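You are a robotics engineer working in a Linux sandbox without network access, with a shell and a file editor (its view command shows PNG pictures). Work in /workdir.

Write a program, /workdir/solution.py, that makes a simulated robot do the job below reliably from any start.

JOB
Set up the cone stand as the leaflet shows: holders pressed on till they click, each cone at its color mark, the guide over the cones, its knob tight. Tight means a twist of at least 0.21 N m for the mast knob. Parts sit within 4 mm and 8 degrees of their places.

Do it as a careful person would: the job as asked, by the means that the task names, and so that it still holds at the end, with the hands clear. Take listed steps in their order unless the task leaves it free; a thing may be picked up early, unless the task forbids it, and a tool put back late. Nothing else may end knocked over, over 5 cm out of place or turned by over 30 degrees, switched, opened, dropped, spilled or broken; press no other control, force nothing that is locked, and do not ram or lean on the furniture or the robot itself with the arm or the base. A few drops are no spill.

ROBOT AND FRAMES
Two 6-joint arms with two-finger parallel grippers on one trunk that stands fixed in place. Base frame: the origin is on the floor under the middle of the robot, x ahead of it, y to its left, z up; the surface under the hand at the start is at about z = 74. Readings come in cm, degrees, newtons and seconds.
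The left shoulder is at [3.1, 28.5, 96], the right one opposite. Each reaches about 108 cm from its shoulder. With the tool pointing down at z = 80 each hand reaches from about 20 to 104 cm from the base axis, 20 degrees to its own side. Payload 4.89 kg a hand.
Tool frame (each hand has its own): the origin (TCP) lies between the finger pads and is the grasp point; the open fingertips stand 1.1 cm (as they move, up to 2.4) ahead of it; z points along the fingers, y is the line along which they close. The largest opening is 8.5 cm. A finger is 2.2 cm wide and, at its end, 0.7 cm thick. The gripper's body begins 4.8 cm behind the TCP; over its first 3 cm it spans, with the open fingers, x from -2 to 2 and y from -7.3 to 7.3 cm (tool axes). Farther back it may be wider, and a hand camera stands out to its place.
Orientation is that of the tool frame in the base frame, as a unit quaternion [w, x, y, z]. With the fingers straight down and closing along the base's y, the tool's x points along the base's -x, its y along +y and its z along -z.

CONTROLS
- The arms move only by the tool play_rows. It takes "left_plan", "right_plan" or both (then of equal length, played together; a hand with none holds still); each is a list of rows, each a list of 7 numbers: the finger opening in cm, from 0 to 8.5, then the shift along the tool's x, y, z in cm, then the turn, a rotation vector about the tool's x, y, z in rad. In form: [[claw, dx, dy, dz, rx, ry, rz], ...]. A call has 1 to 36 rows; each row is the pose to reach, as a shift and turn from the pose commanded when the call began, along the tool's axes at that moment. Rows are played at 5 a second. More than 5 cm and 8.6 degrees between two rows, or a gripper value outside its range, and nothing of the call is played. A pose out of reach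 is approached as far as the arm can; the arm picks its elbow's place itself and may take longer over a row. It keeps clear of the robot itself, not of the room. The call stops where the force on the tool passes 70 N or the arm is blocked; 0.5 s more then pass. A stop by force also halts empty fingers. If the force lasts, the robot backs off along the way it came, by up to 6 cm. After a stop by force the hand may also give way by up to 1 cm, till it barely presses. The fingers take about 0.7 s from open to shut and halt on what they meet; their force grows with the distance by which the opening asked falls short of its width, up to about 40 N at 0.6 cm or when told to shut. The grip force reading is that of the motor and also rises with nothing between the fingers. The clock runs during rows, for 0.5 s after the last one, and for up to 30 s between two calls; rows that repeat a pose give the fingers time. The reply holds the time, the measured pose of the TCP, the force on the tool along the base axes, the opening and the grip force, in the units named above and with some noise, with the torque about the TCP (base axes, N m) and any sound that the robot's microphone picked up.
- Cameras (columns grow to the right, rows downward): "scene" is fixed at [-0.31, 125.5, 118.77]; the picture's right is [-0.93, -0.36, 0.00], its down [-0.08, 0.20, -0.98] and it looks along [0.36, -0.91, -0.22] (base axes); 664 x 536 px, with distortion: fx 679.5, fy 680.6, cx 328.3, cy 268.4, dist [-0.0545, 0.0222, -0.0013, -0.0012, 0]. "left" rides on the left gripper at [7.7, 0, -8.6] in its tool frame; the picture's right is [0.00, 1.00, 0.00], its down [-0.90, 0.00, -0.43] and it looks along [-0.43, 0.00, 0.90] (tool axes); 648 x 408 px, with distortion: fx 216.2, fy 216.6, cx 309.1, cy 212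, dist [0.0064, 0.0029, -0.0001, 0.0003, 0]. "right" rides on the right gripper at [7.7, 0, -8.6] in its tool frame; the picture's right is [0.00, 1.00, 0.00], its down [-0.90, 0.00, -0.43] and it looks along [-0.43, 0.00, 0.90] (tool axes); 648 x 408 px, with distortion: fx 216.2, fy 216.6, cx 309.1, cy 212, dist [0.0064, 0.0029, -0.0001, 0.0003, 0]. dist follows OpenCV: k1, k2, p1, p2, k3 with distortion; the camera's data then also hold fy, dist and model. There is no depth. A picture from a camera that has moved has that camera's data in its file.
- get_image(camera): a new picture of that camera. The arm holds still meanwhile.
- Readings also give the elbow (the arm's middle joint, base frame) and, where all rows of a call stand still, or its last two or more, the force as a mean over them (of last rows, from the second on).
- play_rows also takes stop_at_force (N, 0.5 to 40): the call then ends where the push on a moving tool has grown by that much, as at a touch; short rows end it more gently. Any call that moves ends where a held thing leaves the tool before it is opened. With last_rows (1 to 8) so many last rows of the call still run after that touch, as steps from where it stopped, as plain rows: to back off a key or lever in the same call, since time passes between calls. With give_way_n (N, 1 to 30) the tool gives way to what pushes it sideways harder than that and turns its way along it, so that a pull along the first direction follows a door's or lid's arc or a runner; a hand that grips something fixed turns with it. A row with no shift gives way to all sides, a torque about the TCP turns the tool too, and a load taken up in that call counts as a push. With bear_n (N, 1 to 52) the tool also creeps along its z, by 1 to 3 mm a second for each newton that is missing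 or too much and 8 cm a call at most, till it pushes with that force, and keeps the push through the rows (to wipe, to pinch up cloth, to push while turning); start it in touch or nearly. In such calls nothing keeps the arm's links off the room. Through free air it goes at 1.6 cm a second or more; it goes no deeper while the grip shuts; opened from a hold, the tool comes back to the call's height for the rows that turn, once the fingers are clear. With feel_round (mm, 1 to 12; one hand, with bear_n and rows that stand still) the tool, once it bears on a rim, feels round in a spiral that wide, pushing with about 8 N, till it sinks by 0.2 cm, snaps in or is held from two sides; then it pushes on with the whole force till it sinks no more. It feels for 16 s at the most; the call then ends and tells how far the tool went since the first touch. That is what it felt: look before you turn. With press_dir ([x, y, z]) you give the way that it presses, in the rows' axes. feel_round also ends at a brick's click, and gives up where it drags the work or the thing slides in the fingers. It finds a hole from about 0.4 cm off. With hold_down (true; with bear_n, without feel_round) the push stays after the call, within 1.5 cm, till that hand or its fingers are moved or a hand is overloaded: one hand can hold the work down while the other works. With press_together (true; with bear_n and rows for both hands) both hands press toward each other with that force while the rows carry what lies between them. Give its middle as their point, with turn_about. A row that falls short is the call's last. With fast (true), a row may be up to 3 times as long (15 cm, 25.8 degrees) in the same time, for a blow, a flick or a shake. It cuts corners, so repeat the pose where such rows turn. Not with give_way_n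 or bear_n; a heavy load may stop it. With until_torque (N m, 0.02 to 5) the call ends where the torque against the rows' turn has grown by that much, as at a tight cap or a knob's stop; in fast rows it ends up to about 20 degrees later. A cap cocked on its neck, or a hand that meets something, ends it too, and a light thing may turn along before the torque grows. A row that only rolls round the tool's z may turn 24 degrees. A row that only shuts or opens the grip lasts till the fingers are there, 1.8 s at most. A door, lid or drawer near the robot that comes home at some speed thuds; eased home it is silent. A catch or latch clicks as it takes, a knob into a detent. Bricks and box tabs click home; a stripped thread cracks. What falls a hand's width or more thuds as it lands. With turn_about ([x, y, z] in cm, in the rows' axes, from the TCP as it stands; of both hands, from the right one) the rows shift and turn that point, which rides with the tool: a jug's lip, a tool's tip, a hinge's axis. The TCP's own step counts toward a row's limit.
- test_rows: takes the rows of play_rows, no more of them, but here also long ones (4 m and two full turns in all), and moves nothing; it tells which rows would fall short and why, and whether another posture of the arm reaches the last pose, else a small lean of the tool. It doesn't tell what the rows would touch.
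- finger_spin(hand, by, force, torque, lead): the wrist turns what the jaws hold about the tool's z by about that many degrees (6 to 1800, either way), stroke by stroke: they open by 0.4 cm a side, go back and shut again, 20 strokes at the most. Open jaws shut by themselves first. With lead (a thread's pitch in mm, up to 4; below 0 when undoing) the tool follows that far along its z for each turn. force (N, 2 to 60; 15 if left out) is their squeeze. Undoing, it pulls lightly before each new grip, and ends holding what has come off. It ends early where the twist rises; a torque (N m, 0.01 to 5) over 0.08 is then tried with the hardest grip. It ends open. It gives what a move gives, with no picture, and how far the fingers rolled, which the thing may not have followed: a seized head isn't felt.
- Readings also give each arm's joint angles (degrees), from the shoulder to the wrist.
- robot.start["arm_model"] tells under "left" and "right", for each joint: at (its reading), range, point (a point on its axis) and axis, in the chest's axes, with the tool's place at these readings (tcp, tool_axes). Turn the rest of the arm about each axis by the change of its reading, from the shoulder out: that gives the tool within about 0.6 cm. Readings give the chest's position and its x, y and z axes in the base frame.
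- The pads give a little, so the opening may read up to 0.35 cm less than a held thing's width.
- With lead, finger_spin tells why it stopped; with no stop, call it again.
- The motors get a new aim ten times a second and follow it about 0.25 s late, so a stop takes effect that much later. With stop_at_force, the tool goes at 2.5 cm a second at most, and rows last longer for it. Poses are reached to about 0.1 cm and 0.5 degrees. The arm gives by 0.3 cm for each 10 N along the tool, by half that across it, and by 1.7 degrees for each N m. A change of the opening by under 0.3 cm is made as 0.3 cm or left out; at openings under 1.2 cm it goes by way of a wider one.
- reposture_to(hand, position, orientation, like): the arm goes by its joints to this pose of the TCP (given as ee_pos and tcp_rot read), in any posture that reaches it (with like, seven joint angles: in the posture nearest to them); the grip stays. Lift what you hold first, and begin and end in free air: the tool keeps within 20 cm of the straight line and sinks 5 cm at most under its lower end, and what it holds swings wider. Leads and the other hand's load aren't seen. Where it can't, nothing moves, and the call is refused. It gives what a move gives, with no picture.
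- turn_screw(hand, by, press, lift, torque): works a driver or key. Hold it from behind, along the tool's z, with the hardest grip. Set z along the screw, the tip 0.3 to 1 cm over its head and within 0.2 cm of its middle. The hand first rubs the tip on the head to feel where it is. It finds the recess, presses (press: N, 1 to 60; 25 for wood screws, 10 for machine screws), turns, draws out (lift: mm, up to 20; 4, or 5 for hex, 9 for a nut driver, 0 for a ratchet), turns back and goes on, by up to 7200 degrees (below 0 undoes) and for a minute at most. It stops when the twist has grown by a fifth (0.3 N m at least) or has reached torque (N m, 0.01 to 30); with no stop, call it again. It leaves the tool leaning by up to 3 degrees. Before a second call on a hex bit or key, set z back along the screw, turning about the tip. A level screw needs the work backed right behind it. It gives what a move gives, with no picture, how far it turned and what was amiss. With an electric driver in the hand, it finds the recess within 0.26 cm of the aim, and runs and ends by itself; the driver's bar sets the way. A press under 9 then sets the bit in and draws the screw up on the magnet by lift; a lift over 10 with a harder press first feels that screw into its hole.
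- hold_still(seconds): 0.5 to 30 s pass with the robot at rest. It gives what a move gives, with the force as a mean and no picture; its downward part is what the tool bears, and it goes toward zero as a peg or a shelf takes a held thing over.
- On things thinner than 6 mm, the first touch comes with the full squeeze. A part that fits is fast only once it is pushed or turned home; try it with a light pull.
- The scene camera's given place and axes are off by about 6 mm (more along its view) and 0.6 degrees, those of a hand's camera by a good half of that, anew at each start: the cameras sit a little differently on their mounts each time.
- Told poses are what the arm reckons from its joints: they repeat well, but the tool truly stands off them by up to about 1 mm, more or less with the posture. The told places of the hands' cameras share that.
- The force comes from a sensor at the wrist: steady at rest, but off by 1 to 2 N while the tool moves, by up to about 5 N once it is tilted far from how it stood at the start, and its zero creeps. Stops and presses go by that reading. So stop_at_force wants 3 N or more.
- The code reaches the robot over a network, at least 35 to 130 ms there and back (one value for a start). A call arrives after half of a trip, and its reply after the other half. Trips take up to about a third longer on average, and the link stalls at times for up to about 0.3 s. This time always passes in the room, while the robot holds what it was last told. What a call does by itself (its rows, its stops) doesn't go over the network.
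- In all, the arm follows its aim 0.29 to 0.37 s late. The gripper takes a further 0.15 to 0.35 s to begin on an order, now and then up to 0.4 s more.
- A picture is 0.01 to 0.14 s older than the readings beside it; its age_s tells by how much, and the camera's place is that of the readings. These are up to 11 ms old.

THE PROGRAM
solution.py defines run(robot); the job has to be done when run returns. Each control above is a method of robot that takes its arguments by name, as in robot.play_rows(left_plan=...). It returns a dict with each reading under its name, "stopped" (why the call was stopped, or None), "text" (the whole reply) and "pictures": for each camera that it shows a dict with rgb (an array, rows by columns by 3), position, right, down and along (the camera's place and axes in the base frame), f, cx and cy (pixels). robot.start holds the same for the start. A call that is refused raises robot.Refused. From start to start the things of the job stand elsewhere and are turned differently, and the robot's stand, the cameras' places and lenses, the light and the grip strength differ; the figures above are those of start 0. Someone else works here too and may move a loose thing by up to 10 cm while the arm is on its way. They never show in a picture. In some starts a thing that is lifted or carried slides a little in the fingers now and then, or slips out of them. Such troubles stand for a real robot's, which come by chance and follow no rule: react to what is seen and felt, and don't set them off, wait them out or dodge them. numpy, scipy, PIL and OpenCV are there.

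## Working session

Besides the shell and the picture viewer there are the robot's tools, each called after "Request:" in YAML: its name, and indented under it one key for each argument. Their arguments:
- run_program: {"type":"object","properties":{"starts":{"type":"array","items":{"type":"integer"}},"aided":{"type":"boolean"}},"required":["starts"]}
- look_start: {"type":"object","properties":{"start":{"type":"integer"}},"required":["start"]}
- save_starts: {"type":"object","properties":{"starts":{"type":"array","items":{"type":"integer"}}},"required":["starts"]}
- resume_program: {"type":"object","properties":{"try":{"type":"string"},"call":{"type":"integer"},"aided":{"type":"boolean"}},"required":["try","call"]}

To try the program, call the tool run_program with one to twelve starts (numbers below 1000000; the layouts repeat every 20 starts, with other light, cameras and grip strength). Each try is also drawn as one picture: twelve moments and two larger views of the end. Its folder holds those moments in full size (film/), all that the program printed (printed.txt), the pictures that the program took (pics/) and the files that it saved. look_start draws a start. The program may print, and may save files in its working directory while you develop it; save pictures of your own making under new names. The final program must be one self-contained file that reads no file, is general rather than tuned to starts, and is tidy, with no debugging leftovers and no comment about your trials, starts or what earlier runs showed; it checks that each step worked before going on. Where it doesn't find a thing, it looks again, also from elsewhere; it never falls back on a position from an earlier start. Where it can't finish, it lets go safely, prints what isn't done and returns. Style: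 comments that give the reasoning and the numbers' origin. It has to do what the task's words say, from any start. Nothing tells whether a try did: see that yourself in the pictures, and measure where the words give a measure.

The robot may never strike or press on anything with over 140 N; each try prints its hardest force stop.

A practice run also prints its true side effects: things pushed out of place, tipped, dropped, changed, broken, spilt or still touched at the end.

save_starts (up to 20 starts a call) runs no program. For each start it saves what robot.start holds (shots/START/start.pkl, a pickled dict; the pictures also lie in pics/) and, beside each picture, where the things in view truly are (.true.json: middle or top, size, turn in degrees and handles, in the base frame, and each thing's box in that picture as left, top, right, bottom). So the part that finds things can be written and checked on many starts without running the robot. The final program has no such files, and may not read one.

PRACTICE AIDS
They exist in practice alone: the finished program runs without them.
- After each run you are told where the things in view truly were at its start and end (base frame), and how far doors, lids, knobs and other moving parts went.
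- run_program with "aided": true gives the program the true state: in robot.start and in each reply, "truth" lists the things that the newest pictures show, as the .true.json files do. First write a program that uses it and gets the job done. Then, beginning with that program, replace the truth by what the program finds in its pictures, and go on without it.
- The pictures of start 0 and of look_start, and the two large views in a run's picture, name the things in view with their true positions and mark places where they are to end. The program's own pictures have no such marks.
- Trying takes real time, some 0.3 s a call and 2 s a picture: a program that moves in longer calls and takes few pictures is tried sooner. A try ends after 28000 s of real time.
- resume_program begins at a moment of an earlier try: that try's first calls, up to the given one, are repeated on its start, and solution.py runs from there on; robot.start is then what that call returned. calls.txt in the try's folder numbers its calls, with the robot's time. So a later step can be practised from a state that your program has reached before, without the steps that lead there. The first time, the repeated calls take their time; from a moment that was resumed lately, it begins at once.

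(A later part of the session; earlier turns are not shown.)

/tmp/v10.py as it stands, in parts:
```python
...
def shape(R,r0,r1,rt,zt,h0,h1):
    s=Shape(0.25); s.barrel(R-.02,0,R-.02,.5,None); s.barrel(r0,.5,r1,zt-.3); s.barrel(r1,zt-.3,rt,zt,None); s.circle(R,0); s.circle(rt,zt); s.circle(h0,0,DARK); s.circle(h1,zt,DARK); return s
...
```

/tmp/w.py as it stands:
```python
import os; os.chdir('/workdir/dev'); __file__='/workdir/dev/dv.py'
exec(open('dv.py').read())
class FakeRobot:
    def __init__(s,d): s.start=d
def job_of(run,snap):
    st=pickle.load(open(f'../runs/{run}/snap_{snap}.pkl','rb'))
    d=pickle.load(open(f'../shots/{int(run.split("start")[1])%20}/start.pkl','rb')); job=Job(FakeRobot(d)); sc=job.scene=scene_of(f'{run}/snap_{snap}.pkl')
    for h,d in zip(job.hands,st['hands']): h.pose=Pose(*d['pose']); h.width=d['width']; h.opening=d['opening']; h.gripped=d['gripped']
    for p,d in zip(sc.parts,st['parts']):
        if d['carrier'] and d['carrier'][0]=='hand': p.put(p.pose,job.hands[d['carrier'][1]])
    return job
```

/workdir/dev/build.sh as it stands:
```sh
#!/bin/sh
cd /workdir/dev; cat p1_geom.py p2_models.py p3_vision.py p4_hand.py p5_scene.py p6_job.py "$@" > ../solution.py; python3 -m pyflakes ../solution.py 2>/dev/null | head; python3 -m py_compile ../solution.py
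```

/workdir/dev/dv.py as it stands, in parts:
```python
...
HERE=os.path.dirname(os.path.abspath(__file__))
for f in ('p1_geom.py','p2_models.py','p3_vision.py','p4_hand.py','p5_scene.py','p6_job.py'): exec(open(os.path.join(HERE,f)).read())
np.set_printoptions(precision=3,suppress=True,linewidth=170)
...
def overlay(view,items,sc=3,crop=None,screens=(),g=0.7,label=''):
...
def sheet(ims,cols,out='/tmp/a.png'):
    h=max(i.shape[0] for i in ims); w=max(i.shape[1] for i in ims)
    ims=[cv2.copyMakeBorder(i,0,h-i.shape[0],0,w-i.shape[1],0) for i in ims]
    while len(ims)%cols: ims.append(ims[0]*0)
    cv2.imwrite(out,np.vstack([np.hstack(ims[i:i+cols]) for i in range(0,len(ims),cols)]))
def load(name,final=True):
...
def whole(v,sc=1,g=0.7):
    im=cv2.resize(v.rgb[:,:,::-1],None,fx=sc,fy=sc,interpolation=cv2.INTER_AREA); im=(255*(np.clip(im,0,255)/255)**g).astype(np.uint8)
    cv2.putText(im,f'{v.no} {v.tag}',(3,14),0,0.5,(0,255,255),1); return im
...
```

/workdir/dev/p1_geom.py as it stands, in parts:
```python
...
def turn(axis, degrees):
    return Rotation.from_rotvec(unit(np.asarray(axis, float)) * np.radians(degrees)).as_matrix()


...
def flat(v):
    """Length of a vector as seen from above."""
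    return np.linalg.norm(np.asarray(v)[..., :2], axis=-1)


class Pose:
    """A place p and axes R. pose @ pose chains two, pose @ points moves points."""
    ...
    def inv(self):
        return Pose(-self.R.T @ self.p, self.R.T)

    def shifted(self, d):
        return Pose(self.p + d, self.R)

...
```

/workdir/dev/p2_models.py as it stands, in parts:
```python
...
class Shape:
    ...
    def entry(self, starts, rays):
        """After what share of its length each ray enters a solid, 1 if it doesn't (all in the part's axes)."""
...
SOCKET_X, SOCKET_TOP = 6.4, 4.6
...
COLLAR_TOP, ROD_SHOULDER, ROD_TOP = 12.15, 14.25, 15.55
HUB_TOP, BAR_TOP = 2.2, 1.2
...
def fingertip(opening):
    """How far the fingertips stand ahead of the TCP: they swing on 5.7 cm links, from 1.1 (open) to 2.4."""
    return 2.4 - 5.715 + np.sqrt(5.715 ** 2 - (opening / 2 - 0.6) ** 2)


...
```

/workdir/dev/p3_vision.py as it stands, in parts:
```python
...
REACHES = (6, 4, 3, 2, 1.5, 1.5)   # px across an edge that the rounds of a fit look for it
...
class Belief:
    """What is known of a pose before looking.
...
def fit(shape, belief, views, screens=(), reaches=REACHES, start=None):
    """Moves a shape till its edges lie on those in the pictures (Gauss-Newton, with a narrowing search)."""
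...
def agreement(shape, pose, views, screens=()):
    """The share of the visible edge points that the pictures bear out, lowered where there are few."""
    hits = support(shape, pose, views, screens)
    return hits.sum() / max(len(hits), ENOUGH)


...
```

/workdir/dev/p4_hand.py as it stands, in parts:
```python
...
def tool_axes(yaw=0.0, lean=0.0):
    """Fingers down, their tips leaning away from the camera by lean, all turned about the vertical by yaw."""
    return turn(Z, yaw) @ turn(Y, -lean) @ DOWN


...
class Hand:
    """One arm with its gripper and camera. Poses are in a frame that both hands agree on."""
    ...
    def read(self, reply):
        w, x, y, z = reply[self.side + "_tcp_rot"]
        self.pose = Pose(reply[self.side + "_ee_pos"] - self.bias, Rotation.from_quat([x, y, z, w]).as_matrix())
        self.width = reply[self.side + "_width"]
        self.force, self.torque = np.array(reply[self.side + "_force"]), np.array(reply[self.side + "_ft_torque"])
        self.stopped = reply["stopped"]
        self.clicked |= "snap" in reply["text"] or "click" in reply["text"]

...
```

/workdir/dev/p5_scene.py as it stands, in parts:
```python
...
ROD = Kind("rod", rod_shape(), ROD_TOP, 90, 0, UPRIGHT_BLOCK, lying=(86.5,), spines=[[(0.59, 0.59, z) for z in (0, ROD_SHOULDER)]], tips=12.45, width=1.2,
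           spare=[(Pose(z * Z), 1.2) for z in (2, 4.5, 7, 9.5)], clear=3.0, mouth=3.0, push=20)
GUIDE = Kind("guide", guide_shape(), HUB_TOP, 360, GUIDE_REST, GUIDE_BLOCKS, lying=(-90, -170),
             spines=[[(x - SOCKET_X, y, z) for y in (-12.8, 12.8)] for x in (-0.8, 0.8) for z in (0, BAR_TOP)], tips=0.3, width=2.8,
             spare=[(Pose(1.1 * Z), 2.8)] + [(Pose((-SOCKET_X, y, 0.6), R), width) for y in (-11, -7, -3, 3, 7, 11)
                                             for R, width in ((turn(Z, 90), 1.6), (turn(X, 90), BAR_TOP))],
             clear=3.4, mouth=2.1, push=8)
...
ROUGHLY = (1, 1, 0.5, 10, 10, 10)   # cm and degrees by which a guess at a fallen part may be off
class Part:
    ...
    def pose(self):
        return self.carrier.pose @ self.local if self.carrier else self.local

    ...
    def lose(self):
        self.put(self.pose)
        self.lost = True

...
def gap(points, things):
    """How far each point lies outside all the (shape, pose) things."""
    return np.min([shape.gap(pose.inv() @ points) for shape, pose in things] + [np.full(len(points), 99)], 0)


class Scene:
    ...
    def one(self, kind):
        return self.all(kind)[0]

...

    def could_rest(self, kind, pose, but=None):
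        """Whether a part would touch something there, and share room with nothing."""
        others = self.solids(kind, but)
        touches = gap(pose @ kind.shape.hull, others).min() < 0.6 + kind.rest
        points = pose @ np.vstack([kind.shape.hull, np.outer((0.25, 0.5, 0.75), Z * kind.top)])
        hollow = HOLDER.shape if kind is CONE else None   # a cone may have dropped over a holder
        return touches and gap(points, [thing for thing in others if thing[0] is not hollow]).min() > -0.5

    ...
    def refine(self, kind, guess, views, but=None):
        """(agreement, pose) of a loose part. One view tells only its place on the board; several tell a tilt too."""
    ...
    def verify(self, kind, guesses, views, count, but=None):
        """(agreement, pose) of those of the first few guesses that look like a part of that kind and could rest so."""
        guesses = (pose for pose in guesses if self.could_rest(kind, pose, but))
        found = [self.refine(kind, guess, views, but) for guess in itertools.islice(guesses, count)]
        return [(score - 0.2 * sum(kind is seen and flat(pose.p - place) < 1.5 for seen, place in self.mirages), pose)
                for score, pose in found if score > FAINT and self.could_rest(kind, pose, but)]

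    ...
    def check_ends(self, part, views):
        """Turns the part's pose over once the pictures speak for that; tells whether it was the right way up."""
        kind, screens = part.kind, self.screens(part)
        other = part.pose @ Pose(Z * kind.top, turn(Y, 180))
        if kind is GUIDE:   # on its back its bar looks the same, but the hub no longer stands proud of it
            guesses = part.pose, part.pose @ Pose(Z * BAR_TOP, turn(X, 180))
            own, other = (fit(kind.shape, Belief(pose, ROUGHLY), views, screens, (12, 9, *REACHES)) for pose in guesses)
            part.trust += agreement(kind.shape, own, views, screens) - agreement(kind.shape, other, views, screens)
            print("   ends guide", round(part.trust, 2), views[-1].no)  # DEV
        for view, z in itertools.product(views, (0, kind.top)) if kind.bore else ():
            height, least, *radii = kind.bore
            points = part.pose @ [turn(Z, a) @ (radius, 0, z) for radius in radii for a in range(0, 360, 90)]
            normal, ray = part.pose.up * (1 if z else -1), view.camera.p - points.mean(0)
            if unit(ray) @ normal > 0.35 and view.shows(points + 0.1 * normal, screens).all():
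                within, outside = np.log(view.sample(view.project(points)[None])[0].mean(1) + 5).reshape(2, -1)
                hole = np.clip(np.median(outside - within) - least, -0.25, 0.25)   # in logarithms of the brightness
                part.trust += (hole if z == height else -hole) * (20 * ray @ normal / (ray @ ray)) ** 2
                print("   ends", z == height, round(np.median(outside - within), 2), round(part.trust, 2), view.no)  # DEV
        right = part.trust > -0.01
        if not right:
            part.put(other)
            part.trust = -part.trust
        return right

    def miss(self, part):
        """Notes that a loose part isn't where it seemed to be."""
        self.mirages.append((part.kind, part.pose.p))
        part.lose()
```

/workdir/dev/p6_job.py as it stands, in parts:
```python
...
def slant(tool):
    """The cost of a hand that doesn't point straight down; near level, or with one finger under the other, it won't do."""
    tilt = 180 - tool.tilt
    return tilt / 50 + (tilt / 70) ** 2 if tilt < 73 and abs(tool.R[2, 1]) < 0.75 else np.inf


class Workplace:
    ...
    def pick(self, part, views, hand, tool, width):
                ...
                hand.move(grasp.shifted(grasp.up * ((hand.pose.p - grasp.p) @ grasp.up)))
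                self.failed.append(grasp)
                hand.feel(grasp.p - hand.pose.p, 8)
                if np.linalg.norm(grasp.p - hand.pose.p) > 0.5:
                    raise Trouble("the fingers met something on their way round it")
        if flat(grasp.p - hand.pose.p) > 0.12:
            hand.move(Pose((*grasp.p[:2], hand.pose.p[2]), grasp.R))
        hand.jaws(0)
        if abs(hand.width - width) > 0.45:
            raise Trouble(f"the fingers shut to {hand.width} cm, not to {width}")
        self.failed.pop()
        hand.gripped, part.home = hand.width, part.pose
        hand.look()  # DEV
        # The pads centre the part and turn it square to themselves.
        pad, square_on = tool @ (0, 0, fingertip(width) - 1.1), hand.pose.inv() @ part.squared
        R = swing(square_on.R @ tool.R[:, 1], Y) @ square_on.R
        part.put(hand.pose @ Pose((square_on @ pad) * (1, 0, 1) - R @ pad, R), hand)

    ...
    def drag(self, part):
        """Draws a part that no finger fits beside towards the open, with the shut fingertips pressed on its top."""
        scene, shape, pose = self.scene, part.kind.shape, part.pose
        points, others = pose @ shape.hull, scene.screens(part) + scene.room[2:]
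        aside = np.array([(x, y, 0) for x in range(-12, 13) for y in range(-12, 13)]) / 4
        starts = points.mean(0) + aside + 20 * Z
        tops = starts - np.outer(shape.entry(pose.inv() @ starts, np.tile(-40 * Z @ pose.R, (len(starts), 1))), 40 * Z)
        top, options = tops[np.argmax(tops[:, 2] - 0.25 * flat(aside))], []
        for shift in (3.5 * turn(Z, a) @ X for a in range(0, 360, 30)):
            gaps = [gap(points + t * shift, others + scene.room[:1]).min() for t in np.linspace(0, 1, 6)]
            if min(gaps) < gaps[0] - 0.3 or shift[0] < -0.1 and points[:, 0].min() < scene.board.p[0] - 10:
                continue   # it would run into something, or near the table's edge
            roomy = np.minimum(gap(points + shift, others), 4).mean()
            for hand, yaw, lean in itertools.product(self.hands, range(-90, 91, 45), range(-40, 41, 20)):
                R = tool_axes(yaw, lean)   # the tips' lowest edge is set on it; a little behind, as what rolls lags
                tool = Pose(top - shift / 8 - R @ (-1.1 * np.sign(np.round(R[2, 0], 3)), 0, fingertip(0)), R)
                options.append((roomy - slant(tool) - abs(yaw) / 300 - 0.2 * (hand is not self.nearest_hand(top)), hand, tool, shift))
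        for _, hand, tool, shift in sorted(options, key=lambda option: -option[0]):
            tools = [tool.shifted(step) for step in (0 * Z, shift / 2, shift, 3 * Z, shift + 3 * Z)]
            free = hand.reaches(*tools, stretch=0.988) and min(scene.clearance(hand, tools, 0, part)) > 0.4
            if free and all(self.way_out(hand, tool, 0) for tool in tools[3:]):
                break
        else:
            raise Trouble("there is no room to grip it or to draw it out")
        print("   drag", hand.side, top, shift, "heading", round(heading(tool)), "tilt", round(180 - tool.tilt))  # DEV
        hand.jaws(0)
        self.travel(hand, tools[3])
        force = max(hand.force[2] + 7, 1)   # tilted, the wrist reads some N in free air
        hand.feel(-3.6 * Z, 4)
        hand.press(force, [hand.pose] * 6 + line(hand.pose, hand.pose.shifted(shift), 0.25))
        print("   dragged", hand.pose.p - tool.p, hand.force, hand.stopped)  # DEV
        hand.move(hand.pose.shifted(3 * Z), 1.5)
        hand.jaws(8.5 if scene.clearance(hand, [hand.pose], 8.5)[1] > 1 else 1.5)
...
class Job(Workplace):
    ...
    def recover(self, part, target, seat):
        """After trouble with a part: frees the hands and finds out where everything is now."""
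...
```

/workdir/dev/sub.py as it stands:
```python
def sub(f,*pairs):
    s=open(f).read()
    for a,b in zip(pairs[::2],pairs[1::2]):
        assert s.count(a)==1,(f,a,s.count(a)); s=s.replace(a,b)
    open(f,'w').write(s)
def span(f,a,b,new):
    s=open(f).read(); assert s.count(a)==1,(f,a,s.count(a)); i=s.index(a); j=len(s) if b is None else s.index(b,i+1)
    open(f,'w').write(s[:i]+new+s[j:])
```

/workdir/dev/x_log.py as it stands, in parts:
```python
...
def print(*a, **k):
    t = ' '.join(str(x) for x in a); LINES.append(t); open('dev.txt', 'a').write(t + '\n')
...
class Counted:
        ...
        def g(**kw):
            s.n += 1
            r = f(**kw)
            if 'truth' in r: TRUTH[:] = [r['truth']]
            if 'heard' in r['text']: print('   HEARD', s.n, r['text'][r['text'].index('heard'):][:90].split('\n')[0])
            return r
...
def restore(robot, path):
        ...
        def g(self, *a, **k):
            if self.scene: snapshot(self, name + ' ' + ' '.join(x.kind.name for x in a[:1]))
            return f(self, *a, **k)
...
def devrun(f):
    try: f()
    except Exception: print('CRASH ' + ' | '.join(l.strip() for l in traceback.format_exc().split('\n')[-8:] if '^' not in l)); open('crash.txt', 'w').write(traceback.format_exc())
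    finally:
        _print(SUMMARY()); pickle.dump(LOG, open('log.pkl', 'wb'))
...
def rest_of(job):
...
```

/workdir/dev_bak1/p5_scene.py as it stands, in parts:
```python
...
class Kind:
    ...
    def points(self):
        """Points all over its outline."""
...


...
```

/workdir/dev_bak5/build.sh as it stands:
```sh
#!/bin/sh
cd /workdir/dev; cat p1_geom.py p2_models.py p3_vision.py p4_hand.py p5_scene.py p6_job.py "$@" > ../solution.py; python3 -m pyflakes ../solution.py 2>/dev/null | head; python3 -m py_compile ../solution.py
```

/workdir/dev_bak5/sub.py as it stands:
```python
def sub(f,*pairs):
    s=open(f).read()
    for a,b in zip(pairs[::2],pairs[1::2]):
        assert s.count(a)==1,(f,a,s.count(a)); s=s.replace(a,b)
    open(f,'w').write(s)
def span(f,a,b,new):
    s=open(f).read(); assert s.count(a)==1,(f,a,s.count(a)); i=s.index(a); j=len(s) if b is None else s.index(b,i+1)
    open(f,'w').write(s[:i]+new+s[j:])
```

Request:
run_program:
  starts: [64,65,68,70,71,73]
  aided: true

```text
start 64: the program ran to its end; ended at 1704 s after 910 calls; force stops 0; side effects: none; picture: runs/043_start64/film.png
truly, at the start (base frame, cm): cone stand base middle [57.7, 10.3, 78.7], turned -90.0 degrees; thread cone middle [55.7, 51.4, 80.6], turned 18.0 degrees; thread cone middle [45.7, 29.7, 80.6], turned -100.0 degrees; thread cone middle [55.1, 32.6, 80.6], turned -152.0 degrees; thread cone middle [42.1, 41.0, 80.6], turned -151.0 degrees; lower mast middle [61.8, -11.7, 81.9], turned -90.0 degrees; mast rod middle [61.9, -19.7, 82.7], turned -90.0 degrees; thread guide middle [42.2, 10.2, 77.0], turned -90.0 degrees; cone holder middle [36.2, -18.3, 77.1], turned -63.0 degrees; cone holder middle [35.8, -26.3, 77.1], turned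 -41.0 degrees; cone holder middle [52.9, -9.9, 77.1], turned -41.0 degrees; cone holder middle [54.7, -24.7, 77.1], turned 8.0 degrees; mast knob middle [35.6, -7.2, 75.8], turned 54.0 degrees; cone stand board middle [51.2, 10.3, 75.6], turned -90.0 degrees; cone stand leaflet middle [84.4, 15.4, 87.3], turned -95.0 degrees
truly, at the end (base frame, cm): cone stand base middle [57.7, 10.3, 78.7], turned -90.0 degrees; thread cone middle [55.9, 21.6, 82.7], turned -59.0 degrees; thread cone middle [56.0, 14.1, 82.7], turned -145.0 degrees; thread cone middle [55.9, 6.5, 82.7], turned 164.0 degrees; thread cone middle [55.9, -0.9, 82.7], turned -150.0 degrees; lower mast middle [62.2, 10.3, 83.5], turned -90.0 degrees; mast rod middle [61.8, 10.3, 95.3], turned 0.0 degrees; thread guide middle [58.7, 10.3, 100.7], turned -90.0 degrees; cone holder middle [55.9, 14.0, 78.7], turned -94.0 degrees; cone holder middle [56.0, -1.0, 78.7], turned -51.0 degrees; cone holder middle [55.8, 21.5, 78.7], turned -38.0 degrees; cone holder middle [55.9, 6.6, 78.7], turned -22.0 degrees; mast knob middle [61.4, 10.3, 102.8], turned -32.0 degrees
pecks 0 0 0 0 0 0 0 0 0 0 0 0 
holder: DROPPED at [ 43. -17.  84.]. | cone: DROPPED at [53. 26. 93.]. | mast: DROPPED at [62. 10. 95.]. | rod: DROPPED at [ 62.   3. 105.]. | guide: DROPPED at [51.  1. 90.]. | knob: DROPPED at [ 60.   5. 107.]. | The stand is set up. cpu 322

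start 65: the program ran to its end; ended at 1904 s after 1092 calls; force stops 0; side effects: none; picture: runs/043_start65/film.png
truly, at the start (base frame, cm): cone stand base middle [62.8, 12.6, 78.7], turned -91.0 degrees; thread cone middle [65.3, 47.7, 80.6], turned 165.0 degrees; thread cone middle [44.6, 38.2, 80.6], turned 170.0 degrees; thread cone middle [59.6, 35.7, 80.6], turned -171.0 degrees; thread cone middle [55.3, 44.7, 80.6], turned -77.0 degrees; lower mast middle [66.3, -9.4, 81.9], turned -91.0 degrees; mast rod middle [66.2, -17.4, 82.7], turned -91.0 degrees; thread guide middle [47.2, 12.9, 77.0], turned -91.0 degrees; cone holder middle [41.6, -13.8, 77.1], turned -92.0 degrees; cone holder middle [47.9, -23.8, 77.1], turned 7.0 degrees; cone holder middle [50.8, -10.6, 77.1], turned -155.0 degrees; cone holder middle [58.6, -21.0, 77.1], turned 20.0 degrees; mast knob middle [43.2, -5.6, 75.8], turned 180.0 degrees; cone stand board middle [56.2, 12.8, 75.6], turned -91.0 degrees; cone stand leaflet middle [90.3, 14.9, 87.3], turned -90.0 degrees
truly, at the end (base frame, cm): cone stand base middle [62.8, 12.6, 78.7], turned -91.0 degrees; thread cone middle [61.1, 23.8, 82.7], turned -151.0 degrees; thread cone middle [61.1, 16.4, 82.7], turned -137.0 degrees; thread cone middle [60.9, 8.9, 82.7], turned -142.0 degrees; thread cone middle [60.8, 1.4, 82.7], turned -77.0 degrees; lower mast middle [67.2, 12.5, 83.5], turned -91.0 degrees; mast rod middle [66.8, 12.6, 95.3], turned -91.0 degrees; thread guide middle [63.7, 12.7, 100.7], turned -92.0 degrees; cone holder middle [61.0, 16.4, 78.7], turned -62.0 degrees; cone holder middle [60.7, 1.4, 78.7], turned 51.0 degrees; cone holder middle [61.2, 23.9, 78.7], turned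 -134.0 degrees; cone holder middle [60.9, 8.9, 78.7], turned 49.0 degrees; mast knob middle [66.4, 12.6, 102.8], turned 161.0 degrees
pecks 0 0 0 0 0 0 0 0 0 0 1 0 0 
holder: DROPPED at [55. 12. 86.]. | cone: DROPPED at [48. 34. 90.]. | mast: DROPPED at [67.  3. 95.]. | rod: DROPPED at [ 67.   7. 106.]. | guide: DROPPED at [ 64.   5. 102.]. | knob: DROPPED at [ 65.   8. 107.]. | knob: no free way for the left hand. | knob: the fingers shut to 0.0 cm, not to 2.95. | The stand is set up. cpu 454

start 68: the program ran to its end; ended at 1633 s after 881 calls; force stops 0; side effects: none; picture: runs/043_start68/film.png
truly, at the start (base frame, cm): cone stand base middle [63.4, 3.7, 78.7], turned -91.0 degrees; thread cone middle [63.3, 41.6, 80.6], turned 68.0 degrees; thread cone middle [50.9, 30.0, 80.6], turned -94.0 degrees; thread cone middle [59.1, 29.8, 80.6], turned -86.0 degrees; thread cone middle [49.0, 40.2, 80.6], turned 114.0 degrees; lower mast middle [67.1, -18.4, 81.9], turned -91.0 degrees; mast rod middle [67.0, -26.4, 82.7], turned -91.0 degrees; thread guide middle [47.8, 3.9, 77.0], turned -91.0 degrees; cone holder middle [43.8, -22.6, 77.1], turned -1.0 degrees; cone holder middle [46.4, -31.6, 77.1], turned 89.0 degrees; cone holder middle [60.5, -21.4, 77.1], turned -74.0 degrees; cone holder middle [63.2, -33.5, 77.1], turned -133.0 degrees; mast knob middle [49.0, -16.5, 75.8], turned 40.0 degrees; cone stand board middle [56.8, 3.8, 75.6], turned -91.0 degrees; cone stand leaflet middle [90.4, -1.4, 87.3], turned -94.0 degrees
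truly, at the end (base frame, cm): cone stand base middle [63.4, 3.7, 78.7], turned -91.0 degrees; thread cone middle [61.7, 15.0, 82.7], turned 47.0 degrees; thread cone middle [61.7, 7.4, 82.7], turned -50.0 degrees; thread cone middle [61.5, -0.1, 82.7], turned -40.0 degrees; thread cone middle [61.5, -7.5, 82.7], turned 114.0 degrees; lower mast middle [67.8, 3.6, 83.5], turned -91.0 degrees; mast rod middle [67.4, 3.6, 95.3], turned -91.0 degrees; thread guide middle [64.3, 3.6, 100.7], turned -91.0 degrees; cone holder middle [61.6, 7.5, 78.7], turned -34.0 degrees; cone holder middle [61.4, -7.6, 78.7], turned 119.0 degrees; cone holder middle [61.7, 14.9, 78.7], turned -74.0 degrees; cone holder middle [61.5, -0.1, 78.7], turned -119.0 degrees; mast knob middle [67.1, 3.6, 102.8], turned 11.0 degrees
pecks 0 0 0 0 0 0 0 0 0 1 2 0 0 0 
holder: DROPPED at [52. -9. 85.]. | cone: DROPPED at [60. 18. 93.]. | mast: DROPPED at [ 67. -18.  95.]. | rod: DROPPED at [ 67. -26.  95.]. | guide: DROPPED at [ 64.  -5. 101.]. | knob: DROPPED at [ 49. -17.  91.]. | The stand is set up. cpu 360

start 70: the program ran to its end; ended at 1664 s after 907 calls; force stops 0; side effects: none; picture: runs/043_start70/film.png
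truly, at the start (base frame, cm): cone stand base middle [77.7, -0.1, 78.7], turned -90.0 degrees; thread cone middle [74.7, 34.3, 80.6], turned -144.0 degrees; thread cone middle [61.0, 21.0, 80.6], turned -131.0 degrees; thread cone middle [71.1, 25.0, 80.6], turned 3.0 degrees; thread cone middle [62.8, 35.7, 80.6], turned 58.0 degrees; lower mast middle [81.8, -22.0, 81.9], turned -90.0 degrees; mast rod middle [81.9, -30.0, 82.7], turned -90.0 degrees; thread guide middle [62.1, -0.2, 77.0], turned -90.0 degrees; cone holder middle [58.1, -26.3, 77.1], turned 8.0 degrees; cone holder middle [61.8, -37.5, 77.1], turned -169.0 degrees; cone holder middle [73.6, -29.9, 77.1], turned 47.0 degrees; cone holder middle [76.8, -41.0, 77.1], turned 170.0 degrees; mast knob middle [66.8, -21.5, 75.8], turned -91.0 degrees; cone stand board middle [71.1, -0.1, 75.6], turned -90.0 degrees
truly, at the end (base frame, cm): cone stand base middle [77.7, -0.1, 78.7], turned -90.0 degrees; thread cone middle [75.9, 11.2, 82.7], turned 171.0 degrees; thread cone middle [75.9, 3.7, 82.7], turned -161.0 degrees; thread cone middle [75.8, -3.8, 82.7], turned -47.0 degrees; thread cone middle [75.9, -11.2, 82.7], turned 57.0 degrees; lower mast middle [82.1, -0.1, 83.5], turned -90.0 degrees; mast rod middle [81.7, -0.1, 95.3], turned -90.0 degrees; thread guide middle [78.6, 0.0, 100.7], turned -91.0 degrees; cone holder middle [75.8, 3.7, 78.7], turned 37.0 degrees; cone holder middle [75.9, -3.8, 78.7], turned 161.0 degrees; cone holder middle [75.8, 11.2, 78.7], turned 45.0 degrees; cone holder middle [76.0, -11.3, 78.7], turned 117.0 degrees; mast knob middle [81.4, -0.1, 102.8], turned 33.0 degrees
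pecks 0 0 0 0 0 0 0 0 0 0 0 0 
holder: DROPPED at [ 72. -26.  85.]. | cone: DROPPED at [66. 12. 90.]. | mast: DROPPED at [ 82. -15.  95.]. | rod: DROPPED at [ 82.  -4. 107.]. | rod: the rod doesn't go home. | rod: the right hand fell short. | guide: DROPPED at [65. -1. 87.]. | knob: DROPPED at [ 73.  -9. 105.]. | The stand is set up. cpu 303

start 71: the program ran to its end; ended at 1918 s after 1072 calls; force stops 0; side effects: none; picture: runs/043_start71/film.png
truly, at the start (base frame, cm): cone stand base middle [72.9, 5.4, 78.7], turned -90.0 degrees; thread cone middle [71.3, 46.3, 80.6], turned 179.0 degrees; thread cone middle [57.5, 26.4, 80.6], turned -36.0 degrees; thread cone middle [71.1, 29.6, 80.6], turned -104.0 degrees; thread cone middle [61.1, 38.3, 80.6], turned -120.0 degrees; lower mast middle [77.1, -16.6, 81.9], turned -90.0 degrees; mast rod middle [77.1, -24.6, 82.7], turned -90.0 degrees; thread guide middle [57.4, 5.3, 77.0], turned -90.0 degrees; cone holder middle [52.0, -14.9, 77.1], turned -73.0 degrees; cone holder middle [52.1, -28.4, 77.1], turned -130.0 degrees; cone holder middle [61.4, -19.9, 77.1], turned 100.0 degrees; cone holder middle [64.2, -35.5, 77.1], turned -101.0 degrees; mast knob middle [59.0, -13.2, 75.8], turned 90.0 degrees; cone stand board middle [66.4, 5.3, 75.6], turned -90.0 degrees
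truly, at the end (base frame, cm): cone stand base middle [73.0, 5.4, 78.7], turned -90.0 degrees; thread cone middle [71.0, 16.6, 82.7], turned 110.0 degrees; thread cone middle [71.1, 9.1, 82.7], turned -81.0 degrees; thread cone middle [71.2, 1.6, 82.7], turned -149.0 degrees; thread cone middle [71.3, -5.8, 82.7], turned -125.0 degrees; lower mast middle [77.5, 5.4, 83.5], turned -90.0 degrees; mast rod middle [77.5, 5.4, 95.3], turned -91.0 degrees; thread guide middle [49.9, 35.5, 76.0], turned 90.0 degrees; cone holder middle [71.1, 9.1, 78.7], turned -103.0 degrees; cone holder middle [71.1, 1.7, 78.7], turned 153.0 degrees; cone holder middle [71.1, 16.6, 78.7], turned 101.0 degrees; cone holder middle [71.2, -5.8, 78.7], turned -137.0 degrees; mast knob middle [57.8, -13.1, 75.8], turned 95.0 degrees
pecks 0 0 0 0 0 0 0 0 0 0 
holder: DROPPED at [65. -8. 86.]. | cone: DROPPED at [68. 23. 92.]. | mast: DROPPED at [ 77. -17.  95.]. | rod: DROPPED at [ 77. -25.  95.]. | guide: DROPPED at [69. -9. 94.]. | guide: the fingers shut to 0.0 cm, not to 2.8. x8 | guide: it was gone when the hand got there. | Stopping: the guide couldn't be fitted. | Not in place: guide, knob cpu 370

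start 73: the program ran to its end; ended at 2085 s after 1030 calls; force stops 0; side effects: none; picture: runs/043_start73/film.png
truly, at the start (base frame, cm): cone stand base middle [72.7, 9.6, 78.7], turned -90.0 degrees; thread cone middle [70.2, 45.4, 80.6], turned -176.0 degrees; thread cone middle [56.9, 36.4, 80.6], turned -92.0 degrees; thread cone middle [69.0, 32.6, 80.6], turned -170.0 degrees; thread cone middle [59.7, 46.3, 80.6], turned -24.0 degrees; lower mast middle [76.8, -12.3, 81.9], turned -90.0 degrees; mast rod middle [76.8, -20.3, 82.7], turned -90.0 degrees; thread guide middle [57.2, 9.5, 77.0], turned -90.0 degrees; cone holder middle [52.6, -14.2, 77.1], turned -64.0 degrees; cone holder middle [54.4, -27.6, 77.1], turned 57.0 degrees; cone holder middle [64.9, -12.6, 77.1], turned -96.0 degrees; cone holder middle [69.7, -30.0, 77.1], turned 103.0 degrees; mast knob middle [58.8, -9.0, 75.8], turned 90.0 degrees; cone stand board middle [66.2, 9.6, 75.6], turned -90.0 degrees
truly, at the end (base frame, cm): cone stand base middle [72.7, 9.6, 78.7], turned -90.0 degrees; thread cone middle [70.8, 20.9, 82.7], turned 139.0 degrees; thread cone middle [70.9, 13.4, 82.7], turned -122.0 degrees; thread cone middle [70.9, 6.0, 82.7], turned -141.0 degrees; thread cone middle [71.0, -1.7, 82.7], turned -31.0 degrees; lower mast middle [77.3, 9.6, 83.5], turned -90.0 degrees; mast rod middle [77.3, 9.6, 95.3], turned -90.0 degrees; thread guide middle [66.7, 1.9, 78.8], turned -86.0 degrees; cone holder middle [70.9, 13.4, 78.7], turned -99.0 degrees; cone holder middle [70.9, -1.6, 78.7], turned 27.0 degrees; cone holder middle [70.8, 20.8, 78.7], turned -165.0 degrees; mast knob middle [58.8, -9.0, 75.8], turned 90.0 degrees
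pecks 0 0 0 0 0 0 0 0 0 0 
holder: DROPPED at [64.  4. 87.]. | holder: it was gone when the hand got there. | cone: DROPPED at [65. 23. 96.]. | mast: DROPPED at [ 77. -12.  95.]. | rod: DROPPED at [ 77.  -5. 102.]. | guide: DROPPED at [ 77.   5. 106.]. | guide: there is no room to grip it or to draw it out. x9 | Stopping: the guide couldn't be fitted. | Not in place: guide, knob cpu 864
```

```bash
cd /workdir/runs/043_start71; awk '/guide: DROPPED/{f=1} f' dev.txt | grep -v "measure\|ends" | cut -c1-170 | head -64; cd ../043_start73;  awk '/guide: DROPPED/{f=1} f' dev.txt | grep -v "measure" | cut -c1-170 | head -30
```

```text
Trouble with the guide: DROPPED at [69. -9. 94.].
SNAP free_hands  call 528 cpu 144
   track base 0.75 [71.156  5.311 74.852] 0.3 0.0 132
   track knob 0.76 [ 57.747 -13.19   74.852] 0.8 0.0 132
   stock guide 3 0.53 [54.263 -6.274 74.661] -175 9 [0.39 0.39 0.37 0.53] 132
   truth guide off [-9.8 -0.9 -1.6] tilt 10 at [63.9, -5.4, 77.3]
   take_stock ['guide'] True 47 s
SNAP mount guide call 565 cpu 200
MOUNT guide [54.263 -6.274 74.661]
   track guide 0.51 [54.405 -6.234 74.306] -174.7 12.1 135
   plan 3.59 False
   pick guide left heading -174 lean 10 tool tilt 3
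   track guide 0.54 [54.336 -6.243 74.492] -174.6 10.7 135
   track guide 0.74 [54.339 -6.223 74.495] -174.6 10.7 137
Trouble with the guide: the fingers shut to 0.0 cm, not to 2.8.
SNAP free_hands  call 588 cpu 209
   track guide 0.52 [54.398 -6.227 74.285] -174.7 12.5 146
   track knob 0.88 [ 57.726 -13.168  74.871] 0.8 0.0 146
SNAP mount guide call 625 cpu 218
MOUNT guide [54.398 -6.227 74.285]
   track guide 0.51 [54.379 -6.23  74.309] -174.7 11.8 149
   plan 5.08 False
   pick guide left heading -174 lean 10 tool tilt 3
   track guide 0.55 [54.328 -6.258 74.49 ] -174.6 10.4 149
   track guide 0.74 [54.341 -6.258 74.516] -174.6 10.4 151
Trouble with the guide: the fingers shut to 0.0 cm, not to 2.8.
SNAP free_hands  call 648 cpu 228
   track guide 0.53 [54.413 -6.231 74.242] -174.7 12.8 160
   track knob 0.88 [ 57.733 -13.165  74.858] 0.8 0.0 160
SNAP mount guide call 685 cpu 236
MOUNT guide [54.413 -6.231 74.242]
   track guide 0.56 [54.365 -6.243 74.411] -174.7 11.1 163
   plan 3.76 False
   pick guide right heading 6 lean 20 tool tilt 10
   track guide 0.54 [54.358 -6.24  74.436] -174.6 10.9 163
   track guide 0.36 [54.324 -6.226 74.445] -174.7 10.9 165
Trouble with the guide: the fingers shut to 0.0 cm, not to 2.8.
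SNAP free_hands  call 705 cpu 245
   track guide 0.51 [54.427 -6.226 74.228] -174.7 13.1 174
   track knob 0.88 [ 57.738 -13.17   74.865] 0.8 0.0 174
SNAP mount guide call 743 cpu 255
MOUNT guide [54.427 -6.226 74.228]
   track guide 0.52 [54.406 -6.216 74.253] -174.7 12.5 177
   plan 6.68 False
   pick guide left heading -174 lean 10 tool tilt 3
   track guide 0.55 [54.337 -6.242 74.474] -174.6 10.7 177
   track guide 0.73 [54.346 -6.244 74.489] -174.6 10.7 179
Trouble with the guide: the fingers shut to 0.0 cm, not to 2.8.
SNAP free_hands  call 766 cpu 266
   track guide 0.52 [54.401 -6.227 74.251] -174.7 12.8 188
   track knob 0.89 [ 57.717 -13.165  74.874] 0.8 0.0 188
SNAP mount guide call 803 cpu 275
MOUNT guide [54.401 -6.227 74.251]
   track guide 0.52 [54.391 -6.242 74.284] -174.7 12.0 191
   plan 5.32 False
   pick guide right heading 6 lean 20 tool tilt 9
   track guide 0.49 [54.372 -6.246 74.358] -174.7 11.5 191
   track guide 0.36 [54.378 -6.228 74.371] -174.6 11.5 193
Trouble with the guide: the fingers shut to 0.0 cm, not to 2.8.
SNAP free_hands  call 823 cpu 287
   track guide 0.51 [54.452 -6.215 74.169] -174.7 13.7 202
   track knob 0.88 [ 57.742 -13.164  74.864] 0.8 0.0 202
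SNAP mount guide call 861 cpu 295
MOUNT guide [54.452 -6.215 74.169]
Trouble with the guide: DROPPED at [ 77.   5. 106.].
SNAP free_hands  call 584 cpu 179
   on seat 0.13 [-0.042 -0.013 -0.146]
   track base 0.75 [70.985  9.635 74.87 ] 0.4 0.1 144
   take_stock ['guide'] False 45 s
   unfound guide [([66.7, 1.9, 78.8], 46)]
   track base 0.77 [71.005  9.615 74.867] 0.4 0.1 147
   track knob 0.93 [58.78  -8.956 74.884] 0.5 0.0 150
   ends False -0.01 0.72 148
   ends False 0.01 0.77 149
   ends False -0.01 0.81 150
   stock guide 1 0.73 [68.558  1.98  80.96 ] -176 133 [0.73 0.64 0.39 0.56 0.66 0.51 0.4 ] 147
   ends guide -0.1 147
   truth guide off [2.  0.1 2. ] tilt 46 at [66.7, 1.9, 78.8]
   take_stock ['guide'] True 29 s
SNAP mount guide call 650 cpu 261
MOUNT guide [69.517  2.06  80.074]
   track guide 0.85 [69.501  2.07  80.072] 3.6 46.1 153
   ends guide 0.21 153
   plan inf None
Trouble with the guide: there is no room to grip it or to draw it out.
SNAP free_hands  call 664 cpu 333
   track base 0.75 [70.958  9.6   74.895] 0.2 0.1 159
   track guide 0.85 [69.5    2.049 80.096] 3.5 46.1 159
   ends guide 0.35 159
   track knob 0.91 [58.796 -8.968 74.862] 0.5 0.0 159
   ends False 0.01 0.87 156
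   ends False 0.04 0.98 157
   ends False -0.03 1.01 158
   ends False -0.0 1.13 159
```

```bash
cd /workdir/dev; cat > /tmp/v1.py <<'E'
exec(open('/tmp/w.py').read())
vs=load('043_start71'); ims=[]
for i in (133,135,137):
    v=vs[i]; g=[p for n,p,h in v.parts if n=='guide'][0]
    ims.append(cv2.resize(overlay(v,[(GUIDE.shape,g)],sc=2),None,fx=.5,fy=.5,interpolation=cv2.INTER_AREA))
vs=load('043_start73')
for i in (151,152,153):
    ims.append(whole(vs[i]))
sheet(ims,2)
E
python3 /tmp/v1.py
```

```text
(no output)
```

View /tmp/a.png

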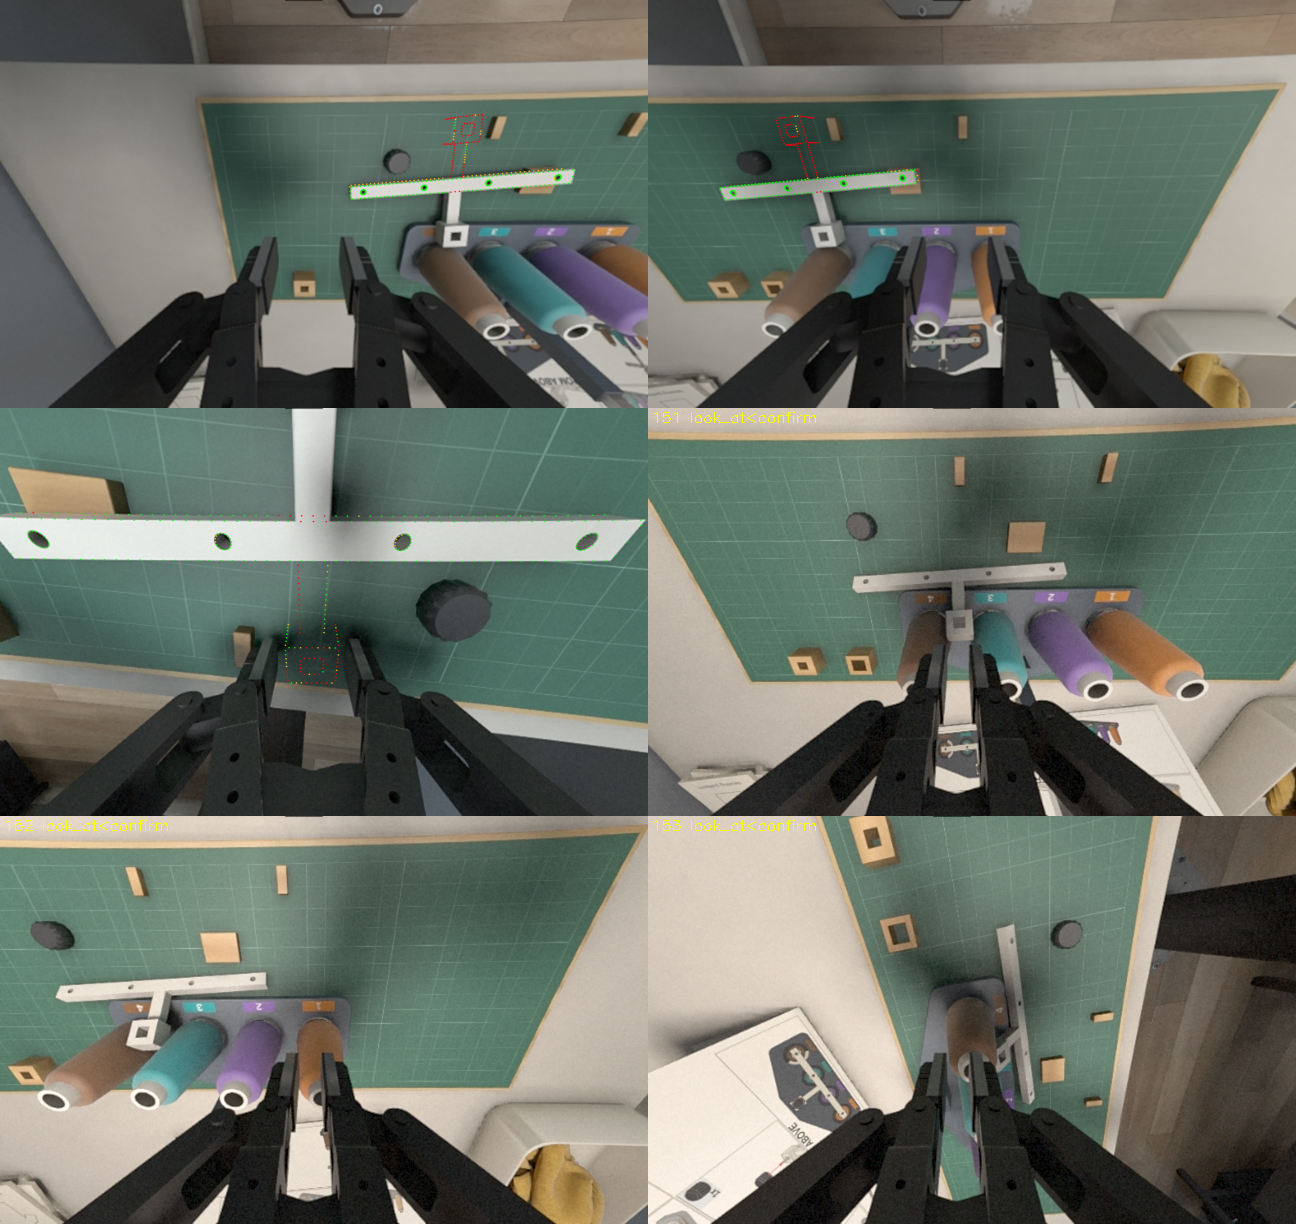

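```bash
cd /workdir/dev; python3 - <<'E'
from sub import *
span('p5_scene.py','        if kind is GUIDE:   # on its back its bar','            print("   ends guide"','''        if kind is GUIDE:   # its bar looks the same on its back, and with the hub on the other side
            bar = Pose((-SOCKET_X, 0, BAR_TOP / 2))
            guesses = [part.pose] + [part.pose @ bar @ Pose(R=turn(axis, 180)) @ bar.inv() for axis in (X, Y, Z)]
            poses = [fit(kind.shape, Belief(pose, ROUGHLY), views, screens, (12, 9, *REACHES)) for pose in guesses]
            scores = [agreement(kind.shape, pose, views, screens) for pose in poses]
            part.trust += scores[0] - max(scores[1:])
            other = poses[1 + np.argmax(scores[1:])]
            print("   twins", np.round(scores, 2))  # DEV
''')
span('p6_job.py','        aside = np.array([(x, y, 0) for x in range(-12, 13) for y in range(-12, 13)]) / 4','        for _, hand, tool, shift in sorted(options','''        starts = pose @ np.unique([at.p for at, _ in part.kind.spare], axis=0) + 20 * Z
        tops = starts - np.outer(shape.entry(pose.inv() @ starts, np.tile(-20 * Z @ pose.R, (len(starts), 1))), 20 * Z)
        options = []
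        for shift in (3.5 * turn(Z, a) @ X for a in range(0, 360, 30)):
            gaps = [gap(points + t * shift, others + scene.room[:1]).min() for t in np.linspace(0, 1, 6)]
            if min(gaps) < gaps[0] - 0.3 or shift[0] < -0.1 and points[:, 0].min() < scene.board.p[0] - 10:
                continue   # it would run into something, or near the table's edge
            roomy = np.minimum(gap(points + shift, others), 4).mean()
            for top, yaw, lean in itertools.product(tops, range(-90, 91, 45), range(-40, 41, 20)):
                R = tool_axes(yaw, lean)   # the tips' lowest edge is set on it; a little behind, as what rolls lags
                tool = Pose(top - shift / 8 - R @ (-1.1 * np.sign(np.round(R[2, 0], 3)), 0, fingertip(0)), R)
                merit = roomy - slant(tool) - abs(yaw) / 300 - flat(top - points.mean(0)) / 5
                options += [(merit - flat(top - hand.shoulder) / 100, hand, tool, shift) for hand in self.hands]
''')
sub('p6_job.py','print("   drag", hand.side, top, shift','print("   drag", hand.side, tool.p, shift',
'''        if abs(hand.width - width) > 0.45:
            raise''','''        if abs(hand.width - width) > 0.45:
            if hand.width < 0.5:
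                scene.miss(part)
            raise''')
E
cat > /tmp/v2.py <<'E'
exec(open('/tmp/w.py').read())
vs=load('043_start71'); job=job_of('043_start71',565); sc=job.scene; g=sc.one(GUIDE); wrong=g.pose
g.trust=0.01; print(sc.check_ends(g,vs[129:133]),g.pose.p,g.pose.yaw,g.pose.tilt); right=g.pose
g.lose(); print('rest',sc.could_rest(GUIDE,right),sc.refine(GUIDE,right,vs[129:133]))
mid=np.array([69,-9,80.]); views=vs[129:133]
for doubt in (0,1,2):
    print(doubt)
    for p in itertools.islice(sc.guesses(GUIDE,doubt,mid,(16,16),views),8):
        ok=sc.could_rest(GUIDE,p); s,q=sc.refine(GUIDE,p,views); print('  ',p.p,round(p.yaw),round(p.tilt),ok,round(s,2),q.p,round(q.yaw),round(q.tilt),sc.could_rest(GUIDE,q))
Hand.jaws=lambda s,o:(setattr(s,'opening',o),setattr(s,'width',o)); Hand.feel=lambda s,sh,f:setattr(s,'pose',s.pose.shifted(sh*3/3.6)); Hand.press=lambda s,f,t:setattr(s,'pose',t[-1]); Hand.move=lambda s,g,st=0:setattr(s,'pose',g)
job=job_of('043_start73',664); t=time.time(); job.drag(job.scene.one(GUIDE)); print(time.time()-t)
E
python3 /tmp/v2.py
```

```text
   twins [0.59 0.58 0.71 0.81]
   ends guide -0.21 132
False [66.881 -5.125 76.591] 5.399052950548476 9.357371772056238
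rest True (np.float64(0.7537894137862717), <__main__.Pose object at 0x7f8e2af65970>)
0
   [66.701 -5.286 75.886] 4 0 False 0.42 [66.809 -5.17  76.178] 5 3 True
   [66.347  2.142 75.886] 4 0 False 0.41 [66.036  2.361 75.705] 6 2 False
   [66.701 -3.871 75.886] 4 0 False 0.37 [66.645 -3.774 75.875] 6 0 False
   [73.421  7.801 75.886] 1 0 False 0.34 [73.5    7.893 76.049] 0 7 False
   [67.055 -6.701 75.886] 4 0 False 0.36 [66.915 -6.528 75.866] 6 0 False
   [73.421  5.325 75.886] 1 0 False 0.28 [73.456  5.558 76.138] 1 5 False
   [73.421  3.91  75.886] 1 0 False 0.3 [73.559  3.657 76.223] 1 9 False
   [65.994  3.91  75.886] 4 0 False 0.3 [65.868  4.078 75.875] 6 0 False
1
   [66.81  -4.899 75.515] 6 2 False 0.67 [66.856 -5.082 76.164] 5 6 True
   [66.763 -5.195 75.386] 5 3 False 0.6 [66.781 -5.087 75.573] 6 3 False
   [66.736 -4.969 76.742] -39 177 False 0.6 [66.772 -5.096 76.739] -8 177 False
   [66.83  -5.224 76.342] 135 176 True 0.6 [66.779 -5.129 76.653] 22 177 False
   [66.862 -4.973 75.945] 5 5 False 0.75 [66.877 -5.117 76.506] 5 9 True
   [66.837 -5.129 77.733] -99 172 False 0.65 [66.726 -5.184 77.617] -136 172 False
   [66.766 -5.26  76.584] 5 3 True 0.39 [66.771 -5.226 76.448] 6 0 True
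   [66.842 -5.234 76.705] 6 2 True 0.39 [66.771 -5.228 76.448] 6 0 True
2
   [66.568 -5.145 77.851] -149 169 False 0.65 [66.724 -5.184 77.617] -136 172 False
   [66.89  -5.016 75.615] 5 3 False 0.7 [66.866 -5.103 76.305] 5 7 True
   [54.276 -6.167 74.227] -175 11 True 0.53 [54.263 -6.274 74.661] -175 9 True
   [86.407  8.915 81.679] -175 83 False 0.35 [86.248  8.76  81.666] -175 81 True
   [83.431 10.682 70.174] -175 37 False 0.31 [84.068 10.644 69.728] -175 45 False
   [67.12  -5.679 77.64 ] 163 169 False 0.22 [66.967 -5.562 77.613] 158 173 False
   [88.302 11.5   81.723] 6 90 False 0.28 [88.203 11.388 81.772] 5 91 False
   [ 73.407 -18.401  98.023] -19 54 True 0.22 [ 73.412 -18.24   98.139] -18 55 True
   drag left [65.058  4.545 79.322] [-3.031  1.75   0.   ] heading 0 tilt 20
   dragged [-3.031  1.75   0.   ] [0. 0. 0.] None
0.7161574363708496
```

```bash
cd /workdir/dev; python3 - <<'E'
from sub import *
sub('p5_scene.py','''    def could_rest(self, kind, pose, but=None):
        """Whether a part would touch something there, and share room with nothing."""''','''    def could_rest(self, kind, pose, but=None, slack=0.5):
        """Whether a part would touch something there, and share room with nothing."""''',
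'''if thing[0] is not hollow]).min() > -0.5''','''if thing[0] is not hollow]).min() > -slack''',
'''        guesses = (pose for pose in guesses if self.could_rest(kind, pose, but))
''','''        slack = 1.8 if kind is GUIDE else 0.5   # a guess at its roll may be 15 degrees off, and its hub stands out by 7
        guesses = (pose for pose in guesses if self.could_rest(kind, pose, but, slack))
''')
E
cat > k6.py <<'E'

def run(robot):
    def f():
        name, call = {5: ('043_start71', 528), 9: ('043_start73', 650)}[5 if robot.start['time_s'] < 1e9 and WHICH == 71 else 9]
        job = restore(Counted(robot, call), f'/workdir/runs/{name}/snap_{call}.pkl')
        sc = job.scene
        if WHICH == 71: job.recover(sc.one(GUIDE), sc.one(ROD), np.array((0, 0, COLLAR_TOP), float))
        rest_of(job)
    devrun(f)
WHICH = 73
E
./build.sh x_log.py k6.py; cd ../runs/043_start70; grep -n "rod doesn't go home" -B22 -A4 dev.txt | cut -c1-190
```

```text
270-   measure base 0.82 moved [-0.     0.     0.001] top [76.009 -0.027 82.438] yaw 0.3 tilt 0.1 107
271-   measure mast 0.92 moved [-0.078  0.006 -0.004] top [82.245  0.055 90.425] yaw 0.5 tilt 0.3 107
272-   on seat 0.27 [ 0.063 -0.047  2.998]
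273-   track base 0.74 [76.012  0.003 74.872] -0.0 0.1 115
274-   stock rod 0 0.71 [82.128 -4.972 76.488] 0 0 [0.71 0.36 0.33 0.38] 115
275-   truth rod off [ 0.  0. -0.] tilt 0 at [82.1, -5.0, 84.3]
276-   take_stock ['rod'] True 13 s
277-SNAP mount rod call 488 cpu 143
278-MOUNT rod [82.128 -4.972 76.488]
279-   track rod 0.86 [82.13  -4.929 76.487] 0.5 0.1 116
280-   plan 1.91 False
281-   pick rod right heading 1 lean 20 tool tilt 20
282-   track rod 0.81 [82.099 -4.967 76.464] 0.5 0.2 116
283-   track rod 0.74 [82.088 -4.952 76.47 ] 1.8 0.2 118
284-   grip rod [0.71 0.56 0.63 0.64 0.69] pad [ 0.002 -0.008  0.002] foot [-0.001 -0.002  0.003] rot [-0.023 -0.011  0.009] w 0.57 122
285-   measure base 0.83 moved [-0.08   0.019 -0.005] top [75.942  0.019 82.468] yaw 0.1 tilt 0.1 122
286-   measure mast 0.84 moved [ 0.055 -0.024 -0.01 ] top [82.293  0.057 90.447] yaw 0.0 tilt 0.1 122
287-   peck 0 sunk 0.94 off [ 0.017 -0.023] [ 0.8  0.6 -1.4] None
288-   press 20 left [ 0.314 -0.021  1.836] [ 0.  -0.2 19.2] False
289-   press 20 left [ 0.264 -0.061  1.786] [ 0.5 -0.3 18.9] False
290-   press 26.0 left [ 0.269 -0.001  1.748] [ 0.8 -0.2 25. ] False
291-   press 32.0 left [0.339 0.043 1.741] [ 0.3 -0.5 31.5] False
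292:Trouble with the rod: the rod doesn't go home.
293-SNAP free_hands  call 519 cpu 145
294-Trouble with the rod: the right hand fell short.
295-SNAP free_hands  call 522 cpu 145
296-   measure base 0.84 moved [ 0.056 -0.072 -0.009] top [75.999 -0.054 82.459] yaw 0.4 tilt 0.1 124
```

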